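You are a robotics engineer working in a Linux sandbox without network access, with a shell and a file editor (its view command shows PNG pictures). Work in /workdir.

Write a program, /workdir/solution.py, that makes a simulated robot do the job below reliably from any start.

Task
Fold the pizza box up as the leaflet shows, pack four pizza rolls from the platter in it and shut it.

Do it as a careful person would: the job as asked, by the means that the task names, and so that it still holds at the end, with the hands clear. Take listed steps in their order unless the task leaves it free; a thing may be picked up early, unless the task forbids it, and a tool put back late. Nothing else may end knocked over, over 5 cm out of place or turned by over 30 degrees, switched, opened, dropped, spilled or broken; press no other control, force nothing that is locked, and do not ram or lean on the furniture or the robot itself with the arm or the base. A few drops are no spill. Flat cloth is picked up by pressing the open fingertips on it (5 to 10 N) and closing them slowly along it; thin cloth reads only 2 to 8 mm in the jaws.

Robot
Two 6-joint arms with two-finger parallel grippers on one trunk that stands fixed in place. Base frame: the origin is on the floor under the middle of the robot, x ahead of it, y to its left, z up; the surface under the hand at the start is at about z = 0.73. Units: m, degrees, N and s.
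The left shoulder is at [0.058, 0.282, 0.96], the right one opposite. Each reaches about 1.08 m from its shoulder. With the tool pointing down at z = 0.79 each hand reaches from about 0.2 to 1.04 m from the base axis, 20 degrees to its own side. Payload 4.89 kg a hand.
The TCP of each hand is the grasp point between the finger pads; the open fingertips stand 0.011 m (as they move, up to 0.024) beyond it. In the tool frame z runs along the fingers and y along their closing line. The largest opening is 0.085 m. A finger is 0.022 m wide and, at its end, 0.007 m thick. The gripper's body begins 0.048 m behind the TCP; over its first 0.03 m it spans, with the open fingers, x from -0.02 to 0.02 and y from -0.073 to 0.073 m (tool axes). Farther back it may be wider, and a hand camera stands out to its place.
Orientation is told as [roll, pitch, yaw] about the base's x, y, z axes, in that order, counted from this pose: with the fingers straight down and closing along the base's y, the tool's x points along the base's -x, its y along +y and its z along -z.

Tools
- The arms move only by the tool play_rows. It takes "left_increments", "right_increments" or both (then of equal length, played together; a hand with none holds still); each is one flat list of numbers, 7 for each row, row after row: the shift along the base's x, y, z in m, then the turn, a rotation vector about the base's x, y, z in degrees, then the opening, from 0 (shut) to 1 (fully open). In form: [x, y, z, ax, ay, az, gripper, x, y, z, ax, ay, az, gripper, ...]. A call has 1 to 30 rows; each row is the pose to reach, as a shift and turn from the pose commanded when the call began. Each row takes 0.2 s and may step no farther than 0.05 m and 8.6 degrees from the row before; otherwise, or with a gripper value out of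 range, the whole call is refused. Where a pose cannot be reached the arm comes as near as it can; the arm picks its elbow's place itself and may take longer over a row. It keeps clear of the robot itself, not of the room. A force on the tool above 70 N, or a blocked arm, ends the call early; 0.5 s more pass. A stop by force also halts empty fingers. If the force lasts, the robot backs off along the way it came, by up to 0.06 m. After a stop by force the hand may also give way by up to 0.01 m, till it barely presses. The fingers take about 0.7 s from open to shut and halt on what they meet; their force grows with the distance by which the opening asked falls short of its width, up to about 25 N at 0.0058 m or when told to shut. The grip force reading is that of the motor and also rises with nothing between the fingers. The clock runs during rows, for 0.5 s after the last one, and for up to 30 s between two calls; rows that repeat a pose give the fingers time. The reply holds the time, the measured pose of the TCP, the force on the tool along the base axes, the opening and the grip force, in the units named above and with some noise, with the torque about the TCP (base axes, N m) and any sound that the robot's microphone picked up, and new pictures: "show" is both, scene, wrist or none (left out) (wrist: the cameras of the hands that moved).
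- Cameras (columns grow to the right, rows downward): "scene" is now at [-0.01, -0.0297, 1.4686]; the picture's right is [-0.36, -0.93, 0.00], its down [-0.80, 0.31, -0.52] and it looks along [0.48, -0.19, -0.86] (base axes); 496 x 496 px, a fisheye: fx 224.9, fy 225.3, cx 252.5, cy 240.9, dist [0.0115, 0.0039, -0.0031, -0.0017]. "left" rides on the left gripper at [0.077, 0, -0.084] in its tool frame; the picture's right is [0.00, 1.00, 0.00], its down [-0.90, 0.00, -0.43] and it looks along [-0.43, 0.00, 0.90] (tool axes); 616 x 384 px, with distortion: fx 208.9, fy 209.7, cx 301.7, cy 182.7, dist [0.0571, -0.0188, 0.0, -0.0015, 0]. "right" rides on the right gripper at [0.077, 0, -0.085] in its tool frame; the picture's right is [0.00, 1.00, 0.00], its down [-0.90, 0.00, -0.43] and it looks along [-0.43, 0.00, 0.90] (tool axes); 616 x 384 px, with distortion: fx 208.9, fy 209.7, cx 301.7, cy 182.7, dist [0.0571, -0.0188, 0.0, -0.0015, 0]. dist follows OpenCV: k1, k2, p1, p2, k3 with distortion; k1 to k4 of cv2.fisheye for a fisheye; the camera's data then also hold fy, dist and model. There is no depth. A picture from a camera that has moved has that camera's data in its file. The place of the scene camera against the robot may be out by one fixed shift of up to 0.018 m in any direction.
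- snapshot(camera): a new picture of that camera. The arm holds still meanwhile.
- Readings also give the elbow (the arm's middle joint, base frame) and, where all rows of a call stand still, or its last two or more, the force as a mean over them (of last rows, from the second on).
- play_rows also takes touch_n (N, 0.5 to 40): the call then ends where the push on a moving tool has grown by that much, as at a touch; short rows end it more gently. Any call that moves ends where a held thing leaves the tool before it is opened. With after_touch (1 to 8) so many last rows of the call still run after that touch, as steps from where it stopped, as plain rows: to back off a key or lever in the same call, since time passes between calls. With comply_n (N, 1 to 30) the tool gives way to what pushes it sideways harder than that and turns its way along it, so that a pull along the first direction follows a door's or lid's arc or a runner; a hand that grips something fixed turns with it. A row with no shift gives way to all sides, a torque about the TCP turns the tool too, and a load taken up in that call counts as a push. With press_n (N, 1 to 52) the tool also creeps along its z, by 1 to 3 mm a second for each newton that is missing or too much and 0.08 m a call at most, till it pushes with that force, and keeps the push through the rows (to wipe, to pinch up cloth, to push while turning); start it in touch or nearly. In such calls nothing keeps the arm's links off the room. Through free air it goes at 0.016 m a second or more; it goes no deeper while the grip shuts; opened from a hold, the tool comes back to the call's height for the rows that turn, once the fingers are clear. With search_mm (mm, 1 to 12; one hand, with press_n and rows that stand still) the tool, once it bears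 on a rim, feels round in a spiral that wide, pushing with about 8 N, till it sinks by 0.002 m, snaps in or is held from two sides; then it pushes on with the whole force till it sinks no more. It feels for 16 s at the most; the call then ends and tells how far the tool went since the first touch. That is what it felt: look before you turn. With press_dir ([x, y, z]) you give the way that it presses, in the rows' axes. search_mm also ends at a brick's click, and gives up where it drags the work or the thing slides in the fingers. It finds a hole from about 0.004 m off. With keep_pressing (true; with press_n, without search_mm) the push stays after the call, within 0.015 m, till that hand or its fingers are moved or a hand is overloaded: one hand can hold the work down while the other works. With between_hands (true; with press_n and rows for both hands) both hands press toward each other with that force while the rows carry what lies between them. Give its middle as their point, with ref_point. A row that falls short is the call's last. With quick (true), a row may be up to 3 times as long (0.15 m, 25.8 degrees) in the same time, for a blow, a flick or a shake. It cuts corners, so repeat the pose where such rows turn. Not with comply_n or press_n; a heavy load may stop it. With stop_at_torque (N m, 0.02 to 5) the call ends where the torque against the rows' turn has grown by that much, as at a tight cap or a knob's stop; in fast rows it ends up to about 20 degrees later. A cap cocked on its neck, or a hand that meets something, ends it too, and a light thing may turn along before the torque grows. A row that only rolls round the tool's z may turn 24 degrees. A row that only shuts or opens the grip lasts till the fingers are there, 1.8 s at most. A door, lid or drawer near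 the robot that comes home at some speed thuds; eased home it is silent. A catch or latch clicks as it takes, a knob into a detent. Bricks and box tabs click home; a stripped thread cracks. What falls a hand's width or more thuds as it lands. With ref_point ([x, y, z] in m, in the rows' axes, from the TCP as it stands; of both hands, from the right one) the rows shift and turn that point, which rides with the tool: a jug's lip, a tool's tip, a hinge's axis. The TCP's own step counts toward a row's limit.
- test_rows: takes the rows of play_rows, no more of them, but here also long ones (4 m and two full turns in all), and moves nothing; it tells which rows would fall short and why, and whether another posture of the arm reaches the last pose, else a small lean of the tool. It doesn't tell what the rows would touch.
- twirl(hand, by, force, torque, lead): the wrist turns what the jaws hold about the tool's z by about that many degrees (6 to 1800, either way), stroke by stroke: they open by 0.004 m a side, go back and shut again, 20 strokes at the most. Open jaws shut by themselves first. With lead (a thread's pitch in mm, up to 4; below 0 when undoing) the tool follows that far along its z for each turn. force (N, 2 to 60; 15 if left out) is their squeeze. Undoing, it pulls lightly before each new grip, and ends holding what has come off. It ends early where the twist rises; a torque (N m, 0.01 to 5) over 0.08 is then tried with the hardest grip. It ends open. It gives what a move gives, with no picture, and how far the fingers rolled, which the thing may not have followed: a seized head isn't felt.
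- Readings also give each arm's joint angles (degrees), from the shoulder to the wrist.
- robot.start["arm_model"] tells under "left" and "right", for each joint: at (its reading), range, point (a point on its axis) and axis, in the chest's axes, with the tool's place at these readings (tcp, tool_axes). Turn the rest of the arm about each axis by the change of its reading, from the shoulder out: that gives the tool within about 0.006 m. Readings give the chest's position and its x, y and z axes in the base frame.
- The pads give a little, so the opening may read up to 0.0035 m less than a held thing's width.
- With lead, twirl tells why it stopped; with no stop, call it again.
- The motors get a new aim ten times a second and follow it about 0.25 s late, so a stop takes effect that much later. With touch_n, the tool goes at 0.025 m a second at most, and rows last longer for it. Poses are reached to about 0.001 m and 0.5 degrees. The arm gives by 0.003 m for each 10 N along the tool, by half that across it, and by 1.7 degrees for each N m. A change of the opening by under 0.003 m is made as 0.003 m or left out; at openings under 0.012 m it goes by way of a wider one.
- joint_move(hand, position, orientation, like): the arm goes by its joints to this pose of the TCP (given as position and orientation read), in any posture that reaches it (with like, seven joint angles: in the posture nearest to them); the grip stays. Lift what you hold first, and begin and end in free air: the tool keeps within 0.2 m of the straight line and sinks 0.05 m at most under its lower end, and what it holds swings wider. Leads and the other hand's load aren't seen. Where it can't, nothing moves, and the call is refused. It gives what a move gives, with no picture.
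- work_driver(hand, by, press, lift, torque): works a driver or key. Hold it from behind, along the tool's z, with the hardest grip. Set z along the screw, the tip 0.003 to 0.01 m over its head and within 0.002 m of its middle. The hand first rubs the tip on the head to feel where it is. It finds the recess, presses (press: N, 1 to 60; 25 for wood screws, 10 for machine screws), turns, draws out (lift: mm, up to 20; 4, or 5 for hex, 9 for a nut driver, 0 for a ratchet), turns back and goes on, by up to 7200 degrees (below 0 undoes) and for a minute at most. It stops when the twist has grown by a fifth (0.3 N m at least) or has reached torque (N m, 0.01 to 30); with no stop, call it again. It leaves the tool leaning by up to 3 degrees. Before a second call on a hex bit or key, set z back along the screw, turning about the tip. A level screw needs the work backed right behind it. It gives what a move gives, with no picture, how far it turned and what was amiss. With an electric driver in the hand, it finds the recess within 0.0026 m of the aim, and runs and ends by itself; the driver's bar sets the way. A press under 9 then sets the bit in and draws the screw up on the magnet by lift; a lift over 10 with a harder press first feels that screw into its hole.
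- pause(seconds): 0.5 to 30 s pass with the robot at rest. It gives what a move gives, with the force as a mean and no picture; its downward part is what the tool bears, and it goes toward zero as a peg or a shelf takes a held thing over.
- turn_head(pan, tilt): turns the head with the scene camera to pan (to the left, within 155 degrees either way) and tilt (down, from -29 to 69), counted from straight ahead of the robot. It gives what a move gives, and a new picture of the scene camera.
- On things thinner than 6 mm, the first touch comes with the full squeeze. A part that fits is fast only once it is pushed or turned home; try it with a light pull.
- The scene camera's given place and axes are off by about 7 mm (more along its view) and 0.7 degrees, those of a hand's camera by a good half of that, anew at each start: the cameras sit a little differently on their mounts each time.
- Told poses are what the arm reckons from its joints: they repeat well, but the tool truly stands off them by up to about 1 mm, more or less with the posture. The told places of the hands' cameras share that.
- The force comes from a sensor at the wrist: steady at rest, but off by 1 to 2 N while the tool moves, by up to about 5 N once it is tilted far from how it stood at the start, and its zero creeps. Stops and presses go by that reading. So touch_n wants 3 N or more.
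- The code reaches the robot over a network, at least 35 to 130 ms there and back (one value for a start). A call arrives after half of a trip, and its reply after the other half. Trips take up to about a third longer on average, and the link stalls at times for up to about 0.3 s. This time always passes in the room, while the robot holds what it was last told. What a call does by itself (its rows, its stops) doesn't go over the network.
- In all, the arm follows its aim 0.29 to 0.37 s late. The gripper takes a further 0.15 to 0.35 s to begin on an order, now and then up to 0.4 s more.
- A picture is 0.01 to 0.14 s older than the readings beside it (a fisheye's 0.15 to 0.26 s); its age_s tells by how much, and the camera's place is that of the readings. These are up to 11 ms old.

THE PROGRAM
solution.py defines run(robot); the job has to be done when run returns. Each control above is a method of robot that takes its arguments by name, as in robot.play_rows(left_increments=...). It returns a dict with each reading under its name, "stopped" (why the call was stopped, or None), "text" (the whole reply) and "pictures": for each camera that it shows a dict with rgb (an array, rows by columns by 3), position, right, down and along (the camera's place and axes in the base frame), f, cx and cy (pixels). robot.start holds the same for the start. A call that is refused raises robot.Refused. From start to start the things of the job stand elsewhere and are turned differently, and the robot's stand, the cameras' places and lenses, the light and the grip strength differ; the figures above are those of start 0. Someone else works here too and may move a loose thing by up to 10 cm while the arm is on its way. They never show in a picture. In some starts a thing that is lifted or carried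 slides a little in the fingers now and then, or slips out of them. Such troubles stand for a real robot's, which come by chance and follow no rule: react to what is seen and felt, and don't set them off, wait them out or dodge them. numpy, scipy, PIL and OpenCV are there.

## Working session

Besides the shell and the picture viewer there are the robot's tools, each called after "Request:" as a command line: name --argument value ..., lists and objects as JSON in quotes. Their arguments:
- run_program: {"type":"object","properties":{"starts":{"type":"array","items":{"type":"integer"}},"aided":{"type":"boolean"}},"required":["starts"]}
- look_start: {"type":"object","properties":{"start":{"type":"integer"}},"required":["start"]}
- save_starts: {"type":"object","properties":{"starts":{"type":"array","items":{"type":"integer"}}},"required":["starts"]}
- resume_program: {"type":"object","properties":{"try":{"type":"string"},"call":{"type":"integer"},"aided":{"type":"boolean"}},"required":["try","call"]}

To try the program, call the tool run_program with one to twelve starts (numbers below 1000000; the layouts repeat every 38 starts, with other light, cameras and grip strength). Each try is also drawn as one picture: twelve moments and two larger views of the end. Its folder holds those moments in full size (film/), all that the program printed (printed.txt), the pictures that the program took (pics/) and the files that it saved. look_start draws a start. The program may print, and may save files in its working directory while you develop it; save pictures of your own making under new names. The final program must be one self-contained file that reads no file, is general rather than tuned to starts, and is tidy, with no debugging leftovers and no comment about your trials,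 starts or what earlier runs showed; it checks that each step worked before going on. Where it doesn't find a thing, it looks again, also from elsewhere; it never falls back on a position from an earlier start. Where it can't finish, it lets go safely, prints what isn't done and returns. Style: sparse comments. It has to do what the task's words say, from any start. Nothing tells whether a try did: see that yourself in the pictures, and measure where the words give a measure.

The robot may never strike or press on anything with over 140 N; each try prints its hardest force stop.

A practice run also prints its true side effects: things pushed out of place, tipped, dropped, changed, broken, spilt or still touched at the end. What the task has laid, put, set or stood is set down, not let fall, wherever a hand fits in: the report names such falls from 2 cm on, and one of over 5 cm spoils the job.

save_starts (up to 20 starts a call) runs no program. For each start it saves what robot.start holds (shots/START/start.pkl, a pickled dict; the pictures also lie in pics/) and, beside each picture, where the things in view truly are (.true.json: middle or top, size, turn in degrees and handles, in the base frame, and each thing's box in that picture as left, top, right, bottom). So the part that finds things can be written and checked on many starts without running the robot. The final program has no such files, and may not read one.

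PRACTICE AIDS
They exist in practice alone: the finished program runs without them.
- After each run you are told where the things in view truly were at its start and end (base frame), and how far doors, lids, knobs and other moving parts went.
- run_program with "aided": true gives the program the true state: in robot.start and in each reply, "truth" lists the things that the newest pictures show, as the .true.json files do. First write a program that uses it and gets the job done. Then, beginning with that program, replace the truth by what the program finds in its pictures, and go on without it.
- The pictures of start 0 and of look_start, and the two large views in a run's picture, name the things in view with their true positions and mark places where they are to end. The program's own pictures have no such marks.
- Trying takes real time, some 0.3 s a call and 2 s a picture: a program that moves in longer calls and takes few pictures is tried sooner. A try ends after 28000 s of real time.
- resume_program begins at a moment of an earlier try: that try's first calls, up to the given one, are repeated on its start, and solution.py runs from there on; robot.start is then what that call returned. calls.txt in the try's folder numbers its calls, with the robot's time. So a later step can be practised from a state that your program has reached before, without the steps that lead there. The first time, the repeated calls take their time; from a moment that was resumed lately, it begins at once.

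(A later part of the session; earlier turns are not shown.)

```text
truly, at the start (base frame, m): pizza box middle [0.75, -0.082, 0.731], turned 119.0 degrees; pizza roll middle [0.987, 0.185, 0.745], turned -36.0 degrees; pizza box inside top [0.748, -0.083, 0.733], turned 119.0 degrees; pizza roll middle [0.934, 0.11, 0.745], turned 104.0 degrees; pizza roll middle [0.865, 0.159, 0.745], turned 174.0 degrees; pizza roll middle [0.919, 0.234, 0.745], turned 34.0 degrees; pizza box back wall middle [0.647, -0.138, 0.731], turned to -0.0 degrees (shut 90.0, open 0.0); pizza box lid middle [0.548, -0.191, 0.731], turned to 0.0 degrees (shut 90.0, open 0.0); pizza box right lid wing middle [0.497, -0.103, 0.731], turned to 0.0 degrees (shut 90.0, open 0.0); pizza box left lid wing middle [0.594, -0.283, 0.731], turned to 0.0 degrees (shut 90.0, open 0.0); pizza box right back ear middle [0.594, -0.039, 0.731], turned to 0.0 degrees (shut 90.0, open 0.0); pizza box left back ear middle [0.701, -0.236, 0.731], turned to 0.0 degrees (shut 90.0, open 0.0); pizza box lid flap middle [0.454, -0.243, 0.731], turned to 0.0 degrees (shut 90.0, open 0.0); pizza box right side middle [0.696, 0.017, 0.731], turned to 0.0 degrees (shut 90.0, open 0.0); pizza box left side middle [0.803, -0.18, 0.731], turned to 0.0 degrees (shut 90.0, open 0.0); pizza box right front ear middle [0.799, 0.073, 0.731], turned to -0.0 degrees (shut 90.0, open 0.0)
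truly, at the end (base frame, m): pizza box wall top middle [0.685, -0.006, 0.783], turned to 81.1 degrees (shut 90.0, open 0.0); pizza box back wall middle [0.591, -0.16, 0.757], turned to 90.5 degrees (shut 90.0, open 0.0); pizza box front wall middle [0.687, -0.003, 0.757], turned to 89.5 degrees (shut 90.0, open 0.0); pizza box inner wall middle [0.683, -0.009, 0.758], turned to 97.9 degrees (shut 90.0, open 0.0); pizza box lid middle [0.636, -0.086, 0.781], turned to 90.4 degrees (shut 90.0, open 0.0); pizza box left lid wing middle [0.709, -0.126, 0.761], turned to 87.9 degrees (shut 90.0, open 0.0); pizza box right lid wing middle [0.567, -0.04, 0.761], turned to 88.0 degrees (shut 90.0, open 0.0); pizza box left side middle [0.713, -0.127, 0.757], turned to 89.3 degrees (shut 90.0, open 0.0); pizza box right side middle [0.565, -0.037, 0.757], turned to 89.9 degrees (shut 90.0, open 0.0); platter middle [0.926, 0.172, 0.735], turned 144.0 degrees; pizza box leaflet middle [0.971, -0.279, 0.863], turned -131.0 degrees
truly, parts that move: pizza box back wall turns from 90 (shut) to 0 (open) degrees: -0 at the start, -0.1 to 90.5 on the way, 90.5 at the end; pizza box lid turns from 90 (shut) to 0 (open) degrees: 0 at the start, -1.5 to 90.4 on the way, 90.4 at the end; pizza box right lid wing turns from 90 (shut) to 0 (open) degrees: 0 at the start, 0 to 114.5 on the way, 88 at the end; pizza box left lid wing turns from 90 (shut) to 0 (open) degrees: 0 at the start, 0 to 114 on the way, 87.9 at the end; pizza box right back ear turns from 90 (shut) to 0 (open) degrees: 0 at the start, -42.6 to 150.4 on the way, 90 at the end; pizza box left back ear turns from 90 (shut) to 0 (open) degrees: 0 at the start, -29.3 to 154.1 on the way, 90 at the end; pizza box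 lid flap turns from 90 (shut) to 0 (open) degrees: 0 at the start, 0 to 172 on the way, 102.5 at the end; pizza box right side turns from 90 (shut) to 0 (open) degrees: 0 at the start, 0 to 150.4 on the way, 89.9 at the end
ALL DONE

start 87: the program ran to its end; ended at 684 s after 333 calls; force stops 0; side effects: none; picture: runs/059_start87/film.png
truly, at the start (base frame, m): pizza box middle [0.69, -0.25, 0.731], turned 142.0 degrees; pizza roll middle [0.774, 0.049, 0.745], turned 106.0 degrees; pizza box inside top [0.688, -0.251, 0.733], turned 142.0 degrees; pizza roll middle [0.842, 0.099, 0.745], turned 36.0 degrees; pizza roll middle [0.896, 0.025, 0.745], turned 176.0 degrees; pizza roll middle [0.828, -0.025, 0.745], turned -114.0 degrees; pizza box back wall middle [0.617, -0.342, 0.731], turned to -0.0 degrees (shut 90.0, open 0.0); pizza box right side middle [0.601, -0.18, 0.731], turned to 0.0 degrees (shut 90.0, open 0.0); pizza box right back ear middle [0.529, -0.273, 0.731], turned to 0.0 degrees (shut 90.0, open 0.0); pizza box left side middle [0.778, -0.319, 0.731], turned to 0.0 degrees (shut 90.0, open 0.0); pizza box left back ear middle [0.706, -0.41, 0.731], turned to 0.0 degrees (shut 90.0, open 0.0); pizza box front wall middle [0.762, -0.157, 0.731], turned to -0.0 degrees (shut 90.0, open 0.0); pizza box right front ear middle [0.674, -0.088, 0.731], turned to -0.0 degrees (shut 90.0, open 0.0); pizza box lid middle [0.548, -0.43, 0.731], turned to 0.0 degrees (shut 90.0, open 0.0); pizza box wall top middle [0.78, -0.134, 0.731], turned to -0.0 degrees (shut 90.0, open 0.0); pizza box right lid wing middle [0.466, -0.37, 0.731], turned to 0.0 degrees (shut 90.0, open 0.0)
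truly, at the end (base frame, m): pizza box wall top middle [0.714, -0.05, 0.783], turned to 81.2 degrees (shut 90.0, open 0.0); pizza box back wall middle [0.612, -0.198, 0.757], turned to 90.5 degrees (shut 90.0, open 0.0); pizza box front wall middle [0.716, -0.047, 0.757], turned to 89.5 degrees (shut 90.0, open 0.0); pizza box inner wall middle [0.712, -0.053, 0.758], turned to 97.9 degrees (shut 90.0, open 0.0); pizza box lid flap middle [0.708, -0.059, 0.759], turned to 102.6 degrees (shut 90.0, open 0.0); pizza box lid middle [0.661, -0.126, 0.781], turned to 90.4 degrees (shut 90.0, open 0.0); pizza box right lid wing middle [0.595, -0.077, 0.761], turned to 88.0 degrees (shut 90.0, open 0.0); pizza box left lid wing middle [0.731, -0.171, 0.761], turned to 87.9 degrees (shut 90.0, open 0.0); pizza box right side middle [0.593, -0.073, 0.757], turned to 90.0 degrees (shut 90.0, open 0.0); platter middle [0.835, 0.037, 0.735], turned -144.0 degrees; pizza box left side middle [0.735, -0.172, 0.757], turned to 89.7 degrees (shut 90.0, open 0.0); pizza box leaflet middle [0.999, -0.387, 0.863], turned -116.0 degrees
truly, parts that move: pizza box back wall turns from 90 (shut) to 0 (open) degrees: -0 at the start, -0.3 to 90.5 on the way, 90.5 at the end; pizza box right side turns from 90 (shut) to 0 (open) degrees: 0 at the start, 0 to 150.6 on the way, 90 at the end; pizza box right back ear turns from 90 (shut) to 0 (open) degrees: 0 at the start, -43.5 to 150.4 on the way, 90 at the end; pizza box left side turns from 90 (shut) to 0 (open) degrees: 0 at the start, 0 to 146.8 on the way, 89.7 at the end; pizza box left back ear turns from 90 (shut) to 0 (open) degrees: 0 at the start, -27.9 to 151.1 on the way, 90 at the end; pizza box front wall turns from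 90 (shut) to 0 (open) degrees: -0 at the start, -0 to 90 on the way, 89.5 at the end; pizza box right front ear turns from 90 (shut) to 0 (open) degrees: -0 at the start, -43.5 to 151 on the way, 89.6 at the end; pizza box lid turns from 90 (shut) to 0 (open) degrees: 0 at the start, -1.4 to 90.4 on the way, 90.4 at the end
ALL DONE

start 90: the program ran to its end; ended at 684 s after 343 calls; force stops 0; side effects: none; picture: runs/059_start90/film.png
truly, at the start (base frame, m): pizza box middle [0.648, -0.134, 0.731], turned 96.0 degrees; pizza roll middle [0.907, 0.156, 0.745], turned 78.0 degrees; pizza box inside top [0.647, -0.134, 0.733], turned 96.0 degrees; pizza roll middle [0.889, 0.074, 0.745], turned 148.0 degrees; pizza roll middle [0.979, 0.054, 0.745], turned -72.0 degrees; pizza roll middle [0.997, 0.136, 0.745], turned -142.0 degrees; pizza box left side middle [0.66, -0.245, 0.731], turned to -0.0 degrees (shut 90.0, open 0.0); pizza box left back ear middle [0.544, -0.257, 0.731], turned to 0.0 degrees (shut 90.0, open 0.0); pizza box left front ear middle [0.777, -0.233, 0.731], turned to -0.0 degrees (shut 90.0, open 0.0); pizza box back wall middle [0.532, -0.146, 0.731], turned to -0.0 degrees (shut 90.0, open 0.0); pizza box left lid wing middle [0.427, -0.259, 0.731], turned to 0.0 degrees (shut 90.0, open 0.0); pizza box leaflet middle [0.923, -0.284, 0.863], turned -129.0 degrees; pizza box front wall middle [0.765, -0.122, 0.731], turned to -0.0 degrees (shut 90.0, open 0.0); pizza box lid middle [0.42, -0.157, 0.731], turned to 0.0 degrees (shut 90.0, open 0.0); pizza box wall top middle [0.794, -0.119, 0.731], turned to -0.0 degrees (shut 90.0, open 0.0); pizza box inner wall middle [0.822, -0.116, 0.731], turned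 to -0.0 degrees (shut 90.0, open 0.0)
truly, at the end (base frame, m): pizza box wall top middle [0.661, 0.045, 0.783], turned to 80.9 degrees (shut 90.0, open 0.0); pizza box front wall middle [0.662, 0.047, 0.757], turned to 89.5 degrees (shut 90.0, open 0.0); pizza box back wall middle [0.574, -0.113, 0.757], turned to 90.5 degrees (shut 90.0, open 0.0); pizza box inner wall middle [0.659, 0.041, 0.758], turned to 98.2 degrees (shut 90.0, open 0.0); pizza box lid flap middle [0.655, 0.034, 0.759], turned to 102.6 degrees (shut 90.0, open 0.0); pizza box lid middle [0.616, -0.037, 0.781], turned to 90.4 degrees (shut 90.0, open 0.0); pizza box right lid wing middle [0.545, 0.006, 0.761], turned to 88.0 degrees (shut 90.0, open 0.0); pizza box left lid wing middle [0.69, -0.074, 0.761], turned to 87.9 degrees (shut 90.0, open 0.0); pizza box right side middle [0.542, 0.009, 0.757], turned to 90.0 degrees (shut 90.0, open 0.0); pizza box left side middle [0.694, -0.075, 0.757], turned to 89.7 degrees (shut 90.0, open 0.0); platter middle [0.943, 0.105, 0.735], turned -102.0 degrees; pizza box leaflet middle [0.923, -0.284, 0.863], turned -129.0 degrees
truly, parts that move: pizza box left side turns from 90 (shut) to 0 (open) degrees: -0 at the start, -0 to 147 on the way, 89.7 at the end; pizza box left back ear turns from 90 (shut) to 0 (open) degrees: 0 at the start, -28.4 to 151.3 on the way, 90 at the end; pizza box left front ear turns from 90 (shut) to 0 (open) degrees: -0 at the start, -28.4 to 152.1 on the way, 89.6 at the end; pizza box back wall turns from 90 (shut) to 0 (open) degrees: -0 at the start, -0.1 to 90.5 on the way, 90.5 at the end; pizza box left lid wing turns from 90 (shut) to 0 (open) degrees: 0 at the start, 0 to 115.3 on the way, 87.9 at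 the end; pizza box front wall turns from 90 (shut) to 0 (open) degrees: -0 at the start, -0 to 90.2 on the way, 89.5 at the end; pizza box lid turns from 90 (shut) to 0 (open) degrees: 0 at the start, -1 to 90.4 on the way, 90.4 at the end; pizza box wall top turns from 90 (shut) to 0 (open) degrees: -0 at the start, -0 to 148.2 on the way, 80.9 at the end
ALL DONE

start 92: the program ran to its end; ended at 776 s after 412 calls; force stops 0; side effects: none; picture: runs/059_start92/film.png
truly, at the start (base frame, m): pizza box middle [0.668, -0.235, 0.731], turned 120.0 degrees; pizza roll middle [0.976, 0.012, 0.745], turned 179.0 degrees; pizza box inside top [0.667, -0.236, 0.733], turned 120.0 degrees; pizza roll middle [0.911, -0.041, 0.745], turned -111.0 degrees; pizza roll middle [0.918, 0.084, 0.745], turned 39.0 degrees; pizza roll middle [0.853, 0.031, 0.745], turned 109.0 degrees; pizza box left back ear middle [0.624, -0.391, 0.731], turned to 0.0 degrees (shut 90.0, open 0.0); pizza box left side middle [0.725, -0.332, 0.731], turned to 0.0 degrees (shut 90.0, open 0.0); pizza box left lid wing middle [0.519, -0.441, 0.731], turned to 0.0 degrees (shut 90.0, open 0.0); pizza box back wall middle [0.567, -0.295, 0.731], turned to -0.0 degrees (shut 90.0, open 0.0); pizza box leaflet middle [0.897, -0.39, 0.863], turned -129.0 degrees; pizza box lid middle [0.47, -0.351, 0.731], turned to 0.0 degrees (shut 90.0, open 0.0); pizza box left front ear middle [0.826, -0.272, 0.731], turned to -0.0 degrees (shut 90.0, open 0.0); pizza box right back ear middle [0.511, -0.198, 0.731], turned to 0.0 degrees (shut 90.0, open 0.0); pizza box front wall middle [0.769, -0.176, 0.731], turned to -0.0 degrees (shut 90.0, open 0.0); pizza box lid flap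 middle [0.378, -0.406, 0.731], turned to 0.0 degrees (shut 90.0, open 0.0)
truly, at the end (base frame, m): pizza box wall top middle [0.689, -0.038, 0.783], turned to 81.2 degrees (shut 90.0, open 0.0); pizza box back wall middle [0.59, -0.188, 0.757], turned to 90.5 degrees (shut 90.0, open 0.0); pizza box front wall middle [0.691, -0.035, 0.757], turned to 89.5 degrees (shut 90.0, open 0.0); pizza box inner wall middle [0.687, -0.041, 0.758], turned to 97.9 degrees (shut 90.0, open 0.0); pizza box lid flap middle [0.683, -0.047, 0.76], turned to 102.6 degrees (shut 90.0, open 0.0); pizza box lid middle [0.638, -0.115, 0.781], turned to 90.3 degrees (shut 90.0, open 0.0); pizza box left lid wing middle [0.709, -0.158, 0.761], turned to 88.0 degrees (shut 90.0, open 0.0); pizza box right lid wing middle [0.571, -0.067, 0.761], turned to 88.0 degrees (shut 90.0, open 0.0); pizza box left side middle [0.713, -0.159, 0.757], turned to 90.0 degrees (shut 90.0, open 0.0); pizza box right side middle [0.568, -0.064, 0.757], turned to 90.0 degrees (shut 90.0, open 0.0); platter middle [0.915, 0.021, 0.735], turned -141.0 degrees; pizza box leaflet middle [0.897, -0.39, 0.863], turned -129.0 degrees
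truly, parts that move: pizza box left back ear turns from 90 (shut) to 0 (open) degrees: 0 at the start, -31 to 151.5 on the way, 90 at the end; pizza box left side turns from 90 (shut) to 0 (open) degrees: 0 at the start, 0 to 147.6 on the way, 90 at the end; pizza box left lid wing turns from 90 (shut) to 0 (open) degrees: 0 at the start, 0 to 114.1 on the way, 88 at the end; pizza box back wall turns from 90 (shut) to 0 (open) degrees: -0 at the start, -0.1 to 90.5 on the way, 90.5 at the end; pizza box lid turns from 90 (shut) to 0 (open) degrees: 0 at the start, -40.2 to 90.3 on the way, 90.3 at the end; pizza box left front ear turns from 90 (shut) to 0 (open) degrees: -0 at the start, -31.1 to 150.3 on the way, 89.6 at the end; pizza box right back ear turns from 90 (shut) to 0 (open) degrees: 0 at the start, -34.7 to 151 on the way, 90 at the end; pizza box front wall turns from 90 (shut) to 0 (open) degrees: -0 at the start, -0 to 90 on the way, 89.5 at the end
ALL DONE

start 98: the program ran to its end; ended at 717 s after 360 calls; force stops 0; side effects: none; picture: runs/059_start98/film.png
truly, at the start (base frame, m): pizza box middle [0.557, 0.33, 0.731], turned -179.0 degrees; pizza roll middle [0.576, 0.702, 0.745], turned -130.0 degrees; pizza box inside top [0.557, 0.328, 0.733], turned -179.0 degrees; pizza roll middle [0.484, 0.702, 0.745], turned 90.0 degrees; pizza roll middle [0.576, 0.618, 0.745], turned -60.0 degrees; pizza roll middle [0.484, 0.618, 0.745], turned 160.0 degrees; pizza box right lid wing middle [0.459, 0.096, 0.731], turned to 0.0 degrees (shut 90.0, open 0.0); pizza box lid middle [0.561, 0.101, 0.731], turned to 0.0 degrees (shut 90.0, open 0.0); pizza box lid flap middle [0.563, -0.007, 0.731], turned to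 0.0 degrees (shut 90.0, open 0.0); pizza box right back ear middle [0.447, 0.211, 0.731], turned to 0.0 degrees (shut 90.0, open 0.0); pizza box back wall middle [0.559, 0.213, 0.731], turned to -0.0 degrees (shut 90.0, open 0.0); pizza box left lid wing middle [0.663, 0.099, 0.731], turned to 0.0 degrees (shut 90.0, open 0.0); pizza box left back ear middle [0.671, 0.215, 0.731], turned to 0.0 degrees (shut 90.0, open 0.0); pizza box right side middle [0.445, 0.328, 0.731], turned to 0.0 degrees (shut 90.0, open 0.0); platter middle [0.53, 0.66, 0.735], turned -90.0 degrees; pizza box left side middle [0.67, 0.332, 0.731], turned to 0.0 degrees (shut 90.0, open 0.0)
truly, at the end (base frame, m): pizza box wall top middle [0.46, 0.168, 0.783], turned to 83.5 degrees (shut 90.0, open 0.0); pizza box back wall middle [0.46, -0.012, 0.757], turned to 90.5 degrees (shut 90.0, open 0.0); pizza box front wall middle [0.46, 0.172, 0.757], turned to 89.5 degrees (shut 90.0, open 0.0); pizza box inner wall middle [0.46, 0.164, 0.758], turned to 95.6 degrees (shut 90.0, open 0.0); pizza box lid flap middle [0.46, 0.157, 0.759], turned to 102.6 degrees (shut 90.0, open 0.0); pizza box lid middle [0.46, 0.075, 0.781], turned to 90.5 degrees (shut 90.0, open 0.0); pizza box left lid wing middle [0.542, 0.078, 0.761], turned to 88.0 degrees (shut 90.0, open 0.0); pizza box right lid wing middle [0.377, 0.078, 0.761], turned to 87.9 degrees (shut 90.0, open 0.0); pizza box left side middle [0.546, 0.08, 0.757], turned to 89.9 degrees (shut 90.0, open 0.0); pizza box right side middle [0.373, 0.08, 0.757], turned to 89.4 degrees (shut 90.0, open 0.0); pizza box leaflet middle [0.797, 0.437, 0.863], turned -80.0 degrees
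truly, parts that move: pizza box right lid wing turns from 90 (shut) to 0 (open) degrees: 0 at the start, 0 to 114 on the way, 87.9 at the end; pizza box lid turns from 90 (shut) to 0 (open) degrees: 0 at the start, -1.3 to 90.5 on the way, 90.5 at the end; pizza box lid flap turns from 90 (shut) to 0 (open) degrees: 0 at the start, 0 to 172 on the way, 102.6 at the end; pizza box right back ear turns from 90 (shut) to 0 (open) degrees: 0 at the start, -41.4 to 151.3 on the way, 90 at the end; pizza box back wall turns from 90 (shut) to 0 (open) degrees: -0 at the start, -0 to 90.5 on the way, 90.5 at the end; pizza box left lid wing turns from 90 (shut) to 0 (open) degrees: 0 at the start, 0 to 111.7 on the way, 88 at the end; pizza box left back ear turns from 90 (shut) to 0 (open) degrees: 0 at the start, -26.5 to 151.1 on the way, 90 at the end; pizza box right side turns from 90 (shut) to 0 (open) degrees: 0 at the start, 0 to 150 on the way, 89.4 at the end
ALL DONE

start 102: the program ran to its end; ended at 712 s after 357 calls; force stops 0; side effects: none; picture: runs/059_start102/film.png
truly, at the start (base frame, m): pizza box middle [0.723, -0.208, 0.731], turned 127.0 degrees; pizza roll middle [0.947, 0.064, 0.745], turned 31.0 degrees; pizza box inside top [0.722, -0.209, 0.733], turned 127.0 degrees; pizza roll middle [0.889, -0.007, 0.745], turned 171.0 degrees; pizza roll middle [0.955, -0.06, 0.745], turned 101.0 degrees; pizza roll middle [1.013, 0.011, 0.745], turned -39.0 degrees; pizza box lid middle [0.539, -0.345, 0.731], turned to 0.0 degrees (shut 90.0, open 0.0); pizza box right lid wing middle [0.476, -0.266, 0.731], turned to 0.0 degrees (shut 90.0, open 0.0); pizza box lid flap middle [0.453, -0.41, 0.731], turned to 0.0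 degrees (shut 90.0, open 0.0); pizza box back wall middle [0.629, -0.279, 0.731], turned to -0.0 degrees (shut 90.0, open 0.0); pizza box left lid wing middle [0.598, -0.429, 0.731], turned to 0.0 degrees (shut 90.0, open 0.0); pizza box right back ear middle [0.563, -0.188, 0.731], turned to 0.0 degrees (shut 90.0, open 0.0); pizza box left back ear middle [0.697, -0.368, 0.731], turned to 0.0 degrees (shut 90.0, open 0.0); pizza box right front ear middle [0.751, -0.048, 0.731], turned to -0.0 degrees (shut 90.0, open 0.0); pizza box right side middle [0.656, -0.119, 0.731], turned to 0.0 degrees (shut 90.0, open 0.0); pizza box left side middle [0.79, -0.298, 0.731], turned to 0.0 degrees (shut 90.0, open 0.0)
truly, at the end (base frame, m): pizza box wall top middle [0.688, -0.047, 0.783], turned to 81.0 degrees (shut 90.0, open 0.0); pizza box front wall middle [0.69, -0.045, 0.757], turned to 89.5 degrees (shut 90.0, open 0.0); pizza box inner wall middle [0.686, -0.051, 0.758], turned to 98.1 degrees (shut 90.0, open 0.0); pizza box back wall middle [0.591, -0.199, 0.757], turned to 90.5 degrees (shut 90.0, open 0.0); pizza box lid middle [0.638, -0.126, 0.781], turned to 90.8 degrees (shut 90.0, open 0.0); pizza box left lid wing middle [0.709, -0.168, 0.761], turned to 87.9 degrees (shut 90.0, open 0.0); pizza box right lid wing middle [0.57, -0.079, 0.761], turned to 88.0 degrees (shut 90.0, open 0.0); pizza box left side middle [0.714, -0.169, 0.757], turned to 89.7 degrees (shut 90.0, open 0.0); pizza box right side middle [0.568, -0.075, 0.757], turned to 89.8 degrees (shut 90.0, open 0.0); platter middle [0.951, 0.002, 0.735], turned 141.0 degrees
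truly, parts that move: pizza box lid turns from 90 (shut) to 0 (open) degrees: 0 at the start, -41.2 to 90.8 on the way, 90.8 at the end; pizza box right lid wing turns from 90 (shut) to 0 (open) degrees: 0 at the start, 0 to 115.7 on the way, 88 at the end; pizza box lid flap turns from 90 (shut) to 0 (open) degrees: 0 at the start, 0 to 172 on the way, 102.6 at the end; pizza box back wall turns from 90 (shut) to 0 (open) degrees: -0 at the start, -0 to 90.5 on the way, 90.5 at the end; pizza box left lid wing turns from 90 (shut) to 0 (open) degrees: 0 at the start, 0 to 110.8 on the way, 87.9 at the end; pizza box right back ear turns from 90 (shut) to 0 (open) degrees: 0 at the start, -39.6 to 153 on the way, 90 at the end; pizza box left back ear turns from 90 (shut) to 0 (open) degrees: 0 at the start, -27.9 to 151.6 on the way, 90 at the end; pizza box right front ear turns from 90 (shut) to 0 (open) degrees: -0 at the start, -39.6 to 152 on the way, 89.6 at the end
ALL DONE

start 106: the program ran to its end; ended at 697 s after 365 calls; force stops 0; side effects: none; picture: runs/059_start106/film.png
truly, at the start (base frame, m): pizza box middle [0.635, -0.018, 0.731], turned 104.0 degrees; pizza roll middle [0.94, 0.204, 0.745], turned 16.0 degrees; pizza box inside top [0.634, -0.019, 0.733], turned 104.0 degrees; pizza roll middle [0.99, 0.136, 0.745], turned -54.0 degrees; pizza roll middle [0.866, 0.149, 0.745], turned 156.0 degrees; pizza roll middle [0.916, 0.082, 0.745], turned 86.0 degrees; pizza box left side middle [0.663, -0.127, 0.731], turned to -0.0 degrees (shut 90.0, open 0.0); pizza box left back ear middle [0.55, -0.156, 0.731], turned to 0.0 degrees (shut 90.0, open 0.0); pizza box left front ear middle [0.777, -0.098,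 0.731], turned to -0.0 degrees (shut 90.0, open 0.0); pizza box back wall middle [0.522, -0.048, 0.731], turned to -0.0 degrees (shut 90.0, open 0.0); pizza box front wall middle [0.749, 0.011, 0.731], turned to -0.0 degrees (shut 90.0, open 0.0); pizza box wall top middle [0.777, 0.018, 0.731], turned to -0.0 degrees (shut 90.0, open 0.0); pizza box right side middle [0.607, 0.09, 0.731], turned to 0.0 degrees (shut 90.0, open 0.0); pizza box inner wall middle [0.804, 0.025, 0.731], turned to -0.0 degrees (shut 90.0, open 0.0); pizza box right back ear middle [0.494, 0.061, 0.731], turned to 0.0 degrees (shut 90.0, open 0.0); pizza box left lid wing middle [0.435, -0.175, 0.731], turned to 0.0 degrees (shut 90.0, open 0.0)
truly, at the end (base frame, m): pizza box wall top middle [0.662, 0.037, 0.783], turned to 81.4 degrees (shut 90.0, open 0.0); pizza box back wall middle [0.575, -0.121, 0.757], turned to 90.5 degrees (shut 90.0, open 0.0); pizza box front wall middle [0.664, 0.04, 0.757], turned to 89.5 degrees (shut 90.0, open 0.0); pizza box inner wall middle [0.66, 0.034, 0.758], turned to 97.7 degrees (shut 90.0, open 0.0); pizza box lid flap middle [0.656, 0.027, 0.759], turned to 102.6 degrees (shut 90.0, open 0.0); pizza box lid middle [0.617, -0.044, 0.781], turned to 90.4 degrees (shut 90.0, open 0.0); pizza box right lid wing middle [0.546, -0.002, 0.761], turned to 88.0 degrees (shut 90.0, open 0.0); pizza box left lid wing middle [0.691, -0.082, 0.761], turned to 87.9 degrees (shut 90.0, open 0.0); pizza box right side middle [0.544, 0.001, 0.757], turned to 90.0 degrees (shut 90.0, open 0.0); pizza box left side middle [0.695, -0.082, 0.757], turned to 89.6 degrees (shut 90.0, open 0.0); platter middle [0.928, 0.143, 0.735], turned 126.0 degrees; pizza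 box leaflet middle [0.946, -0.306, 0.863], turned -149.0 degrees
truly, parts that move: pizza box left side turns from 90 (shut) to 0 (open) degrees: -0 at the start, -0 to 147 on the way, 89.6 at the end; pizza box left back ear turns from 90 (shut) to 0 (open) degrees: 0 at the start, -28.4 to 150.8 on the way, 90 at the end; pizza box left front ear turns from 90 (shut) to 0 (open) degrees: -0 at the start, -28.4 to 152 on the way, 89.6 at the end; pizza box back wall turns from 90 (shut) to 0 (open) degrees: -0 at the start, -0.1 to 90.5 on the way, 90.5 at the end; pizza box front wall turns from 90 (shut) to 0 (open) degrees: -0 at the start, -0 to 90 on the way, 89.5 at the end; pizza box wall top turns from 90 (shut) to 0 (open) degrees: -0 at the start, -0 to 147.6 on the way, 81.4 at the end; pizza box right side turns from 90 (shut) to 0 (open) degrees: 0 at the start, 0 to 150.5 on the way, 90 at the end; pizza box inner wall turns from 90 (shut) to 0 (open) degrees: -0 at the start, -2 to 108.2 on the way, 97.7 at the end
ALL DONE

start 108: the program ran to its end; ended at 669 s after 332 calls; force stops 0; side effects: none; picture: runs/059_start108/film.png
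truly, at the start (base frame, m): pizza box middle [0.419, 0.348, 0.731], turned 180.0 degrees; pizza roll middle [0.446, 0.636, 0.745], turned 160.0 degrees; pizza box inside top [0.419, 0.347, 0.733], turned 180.0 degrees; pizza roll middle [0.538, 0.636, 0.745], turned -60.0 degrees; pizza roll middle [0.538, 0.72, 0.745], turned -130.0 degrees; pizza roll middle [0.446, 0.72, 0.745], turned 90.0 degrees; pizza box lid middle [0.418, 0.119, 0.731], turned to 0.0 degrees (shut 90.0, open 0.0); pizza box left lid wing middle [0.52, 0.115, 0.731], turned to 0.0 degrees (shut 90.0, open 0.0); pizza box lid flap middle [0.417, 0.012, 0.731], turned to 0.0 degrees (shut 90.0, open 0.0); pizza box right lid wing middle [0.316, 0.116, 0.731], turned to 0.0 degrees (shut 90.0, open 0.0); pizza box back wall middle [0.418, 0.231, 0.731], turned to -0.0 degrees (shut 90.0, open 0.0); pizza box left back ear middle [0.53, 0.231, 0.731], turned to 0.0 degrees (shut 90.0, open 0.0); pizza box right back ear middle [0.306, 0.232, 0.731], turned to 0.0 degrees (shut 90.0, open 0.0); platter middle [0.492, 0.678, 0.735], turned -90.0 degrees; pizza box left side middle [0.531, 0.348, 0.731], turned to 0.0 degrees (shut 90.0, open 0.0); pizza box right side middle [0.307, 0.349, 0.731], turned to 0.0 degrees (shut 90.0, open 0.0)
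truly, at the end (base frame, m): pizza box inside top [0.46, 0.081, 0.733], turned 179.0 degrees; pizza box wall top middle [0.461, 0.171, 0.783], turned to 80.7 degrees (shut 90.0, open 0.0); pizza box front wall middle [0.461, 0.174, 0.757], turned to 89.5 degrees (shut 90.0, open 0.0); pizza box inner wall middle [0.461, 0.167, 0.758], turned to 98.4 degrees (shut 90.0, open 0.0); pizza box back wall middle [0.459, -0.009, 0.757], turned to 90.4 degrees (shut 90.0, open 0.0); pizza box lid middle [0.46, 0.078, 0.781], turned to 90.7 degrees (shut 90.0, open 0.0); pizza box left lid wing middle [0.543, 0.08, 0.761], turned to 88.0 degrees (shut 90.0, open 0.0); pizza box right lid wing middle [0.377, 0.081, 0.761], turned to 88.0 degrees (shut 90.0, open 0.0); pizza box left side middle [0.546, 0.081, 0.757], turned to 90.0 degrees (shut 90.0, open 0.0); pizza box right side middle [0.373, 0.083, 0.757], turned to 89.9 degrees (shut 90.0, open 0.0)
truly, parts that move: pizza box lid turns from 90 (shut) to 0 (open) degrees: 0 at the start, -1.5 to 90.7 on the way, 90.7 at the end; pizza box left lid wing turns from 90 (shut) to 0 (open) degrees: 0 at the start, 0 to 110.9 on the way, 88 at the end; pizza box lid flap turns from 90 (shut) to 0 (open) degrees: 0 at the start, 0 to 172 on the way, 102.6 at the end; pizza box right lid wing turns from 90 (shut) to 0 (open) degrees: 0 at the start, 0 to 114.1 on the way, 88 at the end; pizza box back wall turns from 90 (shut) to 0 (open) degrees: -0 at the start, -0 to 90.5 on the way, 90.4 at the end; pizza box left back ear turns from 90 (shut) to 0 (open) degrees: 0 at the start, -27.9 to 152.3 on the way, 90 at the end; pizza box right back ear turns from 90 (shut) to 0 (open) degrees: 0 at the start, -41.1 to 151.6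 on the way, 90 at the end; pizza box left side turns from 90 (shut) to 0 (open) degrees: 0 at the start, 0 to 146.6 on the way, 90 at the end
ALL DONE

start 111: the program ran to its end; ended at 717 s after 368 calls; force stops 0; side effects: none; picture: runs/059_start111/film.png
truly, at the start (base frame, m): pizza box middle [0.608, -0.197, 0.731], turned 128.0 degrees; pizza roll middle [0.91, -0.125, 0.745], turned -111.0 degrees; pizza box inside top [0.607, -0.198, 0.733], turned 128.0 degrees; pizza roll middle [0.852, -0.054, 0.745], turned 109.0 degrees; pizza roll middle [0.975, -0.072, 0.745], turned 179.0 degrees; pizza roll middle [0.917, -0.001, 0.745], turned 39.0 degrees; pizza box left back ear middle [0.584, -0.357, 0.731], turned to 0.0 degrees (shut 90.0, open 0.0); pizza box left side middle [0.677, -0.286, 0.731], turned to 0.0 degrees (shut 90.0, open 0.0); pizza box back wall middle [0.515, -0.269, 0.731], turned to -0.0 degrees (shut 90.0, open 0.0); pizza box left lid wing middle [0.487, -0.42, 0.731], turned to 0.0 degrees (shut 90.0, open 0.0); pizza box left front ear middle [0.77, -0.213, 0.731], turned to -0.0 degrees (shut 90.0, open 0.0); pizza box lid middle [0.427, -0.337, 0.731], turned to 0.0 degrees (shut 90.0, open 0.0); pizza box front wall middle [0.701, -0.125, 0.731], turned to -0.0 degrees (shut 90.0, open 0.0); pizza box right back ear middle [0.447, -0.18, 0.731], turned to 0.0 degrees (shut 90.0, open 0.0); pizza box right side middle [0.539, -0.108, 0.731], turned to 0.0 degrees (shut 90.0, open 0.0); pizza box wall top middle [0.724, -0.107, 0.731], turned to -0.0 degrees (shut 90.0, open 0.0)
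truly, at the end (base frame, m): pizza box wall top middle [0.716, -0.047, 0.783], turned to 81.1 degrees (shut 90.0, open 0.0); pizza box back wall middle [0.615, -0.195, 0.757], turned to 90.5 degrees (shut 90.0, open 0.0); pizza box front wall middle [0.718, -0.044, 0.757], turned to 89.5 degrees (shut 90.0, open 0.0); pizza box inner wall middle [0.714, -0.05, 0.758], turned to 98.0 degrees (shut 90.0, open 0.0); pizza box lid flap middle [0.71, -0.056, 0.76], turned to 102.5 degrees (shut 90.0, open 0.0); pizza box lid middle [0.664, -0.123, 0.781], turned to 90.3 degrees (shut 90.0, open 0.0); pizza box left lid wing middle [0.734, -0.167, 0.761], turned to 87.9 degrees (shut 90.0, open 0.0); pizza box left side middle [0.738, -0.169, 0.757], turned to 89.3 degrees (shut 90.0, open 0.0); pizza box right side middle [0.595, -0.071, 0.757], turned to 89.8 degrees (shut 90.0, open 0.0); platter middle [0.913, -0.063, 0.735], turned -141.0 degrees; pizza box leaflet middle [0.942, -0.479, 0.863], turned -134.0 degrees
truly, parts that move: pizza box left back ear turns from 90 (shut) to 0 (open) degrees: 0 at the start, -27.9 to 153 on the way, 90 at the end; pizza box left side turns from 90 (shut) to 0 (open) degrees: 0 at the start, 0 to 146.7 on the way, 89.3 at the end; pizza box back wall turns from 90 (shut) to 0 (open) degrees: -0 at the start, -0.3 to 90.5 on the way, 90.5 at the end; pizza box left lid wing turns from 90 (shut) to 0 (open) degrees: 0 at the start, 0 to 112 on the way, 87.9 at the end; pizza box left front ear turns from 90 (shut) to 0 (open) degrees: -0 at the start, -27.9 to 151.4 on the way, 89.6 at the end; pizza box lid turns from 90 (shut) to 0 (open) degrees: 0 at the start, -40.9 to 90.3 on the way, 90.3 at the end; pizza box front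 wall turns from 90 (shut) to 0 (open) degrees: -0 at the start, -0 to 90.5 on the way, 89.5 at the end; pizza box right back ear turns from 90 (shut) to 0 (open) degrees: 0 at the start, -41.4 to 151.6 on the way, 90 at the end
ALL DONE
```

```bash
cd /workdir && ls && cat build.sh && cat rep.sh && wc -l src/*.py && ./rep.sh 059 | head -150
```

```text
__pycache__
build.sh
cam.py
dev.py
dry.py
dryall.sh
ed.py
ev.py
ev2.py
exp1.py
exp2.py
exp3.py
lib0.py
mv.sh
pics
rep.sh
rolltest.py
runs
sheet.py
shots
solution.py
src
src_049
src_053
src_059
start0
t1.py
t10.py
t11.py
t12.py
t13.py
t14.py
t15.py
t16.py
t17.py
t18.py
t19.py
t2.py
t20.py
t21.py
t3.py
t4.py
t5.py
t6.py
t7.py
t8.py
t9.py
tmp
#!/bin/bash
# [PEEK=fn,fn ROWS=5 ONCE=1] build.sh final | build.sh dev [until] [cheat] [runNo stage]
cd /workdir
cat src/[a-y]_*.py > solution.py
if [ "$1" = dev ]; then
  R=None; if [ -n "$4" ]; then R="'$(ls -d /workdir/runs/$4_* | grep "start${S}" | head -1)/state$(printf %02d $5).pkl'"; python3 -c "
import pickle;print('resume',$R,'call',pickle.load(open($R,'rb'))['calls'])"; fi
  printf "\nUNTIL, CHEAT, RESUME, PEEK, PEEK_ROWS, ONCE, ONLY = ${2:-99}, ${3:-0}, $R, '$PEEK'.split(','), ${ROWS:-30}, ${ONCE:-0}, [$ONLY]\n" >> solution.py
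  cat src/z_dev.py >> solution.py
fi
python3 -m py_compile solution.py && wc -l solution.py
#!/bin/bash
# rep.sh RUN: troubles per start (repeats merged)
for d in /workdir/runs/$1_*; do echo "== $(basename $d) $(grep '^\[' $d/log.txt | tail -1 | cut -c1-70)"; grep -E 'BAD|^[a-zA-Z]|^   #' $d/log.txt | grep -vE 'survey|slide_blank [0-9]|slide_to_workplace [0-9]|put_roll stopped.*changed by|click' | sed -E 's/stopped in row ([0-9]+).*as much as was asked.*/touch \1/; s/out of reach, approached as far as the arm can: row [0-9]+//' | cut -c1-${2:-150} | awk '{k=$0; gsub(/#[0-9]+/,"",k); if(c[k]++<2) print}'; done
  206 src/a_model.py
  284 src/b_vision.py
  220 src/c_plan.py
  113 src/d_hands.py
  205 src/e_bench.py
  168 src/f_setup.py
  197 src/g_fold.py
  191 src/h_pack.py
  100 src/i_shut.py
   49 src/y_run.py
  155 src/z_dev.py
 1888 total
== 059_start102 [16] #344 t674 shut the lid [  0.641  -0.123 147.448]
ALL DONE #357 t712
== 059_start106 [16] #352 t662 shut the lid [  0.62   -0.041 151.055]
raise the left side: the card slipped off the finger
ALL DONE #365 t697
== 059_start108 [16] #319 t632 shut the lid [   0.46     0.083 -180.406]
   #264 put_roll.carry_roll touch 5
ALL DONE #332 t669
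== 059_start111 [16] #355 t681 shut the lid [  0.667  -0.12  145.931]
  #173 t341 hold 113/132 err -1.9 -0.1 -0.3 FL=76/90 TILT=0/0 BAD 0.3s
ALL DONE #368 t717
== 059_start76 [16] #324 t623 shut the lid [  0.619  -0.055 149.739]
  #120 t232 raise_front 139/157 err 0.1 -2.3 0.1 WT=100/46 FW=0/47 BAD 1.0s
raise the front wall: the front wall does not stay up
   #269 put_roll.carry_roll touch 5
ALL DONE #337 t662
== 059_start77 [16] #323 t619 shut the lid [  0.46    0.075 179.876]
  #120 t232 raise_front 129/156 err 0.7 -0.2 -0.0 WT=35/44 FW=59/48 BAD 0.6s
   #284 put_roll.carry_roll touch 5
ALL DONE #336 t655
== 059_start78 [16] #326 t628 shut the lid [  0.651  -0.115 148.115]
  #130 t248 raise_front 143/169 err 1.0 -0.6 -0.2 IW=23/4 WT=51/45 FW=36/47 BAD 0.8s
  #167 t322 hold 124/155 err -0.4 -1.9 -0.1 FL=67/89 BAD 0.5s
  #175 t343 hold 131/140 err -2.5 -1.8 -0.4 FL=77/89 BAD 0.2s
   #248 put_roll.carry_roll touch 5
ALL DONE #339 t664
== 059_start83 [16] #334 t633 shut the lid [  0.639  -0.081 149.192]
   #220 raise_lid stopped in row 9 (right hand): the force on the tool passed its limit at 70 N (the reading
raise the lid: a hand was stopped: stopped in row 9 (right hand): the force on the tool passed its limit at 70 N (the readings are from after the stop
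   #278 put_roll.carry_roll touch 5
ALL DONE #347 t672
== 059_start87 [16] #320 t647 shut the lid [  0.664  -0.122 145.291]
  #174 t355 hold 122/136 err -1.8 -0.1 -0.5 FL=76/89 TILT=0/0 BAD 0.5s
ALL DONE #333 t684
== 059_start90 [16] #330 t647 shut the lid [  0.618  -0.032 151.338]
  #120 t234 raise_front 157/200 err 0.8 -0.5 0.0 IW=18/3 FW=61/48 BAD 1.8s
raise the lid: the lid does not stay up
  #240 t495 raise_lid 131/154 err 0.4 -0.1 -0.4 BW=55/42 LBE=83/88 FL=105/101 BAD 1.2s
ALL DONE #343 t683
== 059_start92 [16] #399 t738 shut the lid [  0.641  -0.111 146.786]
   #234 put_roll.carry_roll touch 5
   #252 put_roll.carry_roll touch 5
pack the rolls: the rolls are not all in the box
ALL DONE #412 t776
== 059_start98 [16] #347 t680 shut the lid [   0.46     0.081 -179.907]
raise the back wall: the card slipped off the finger
ALL DONE #360 t717
```

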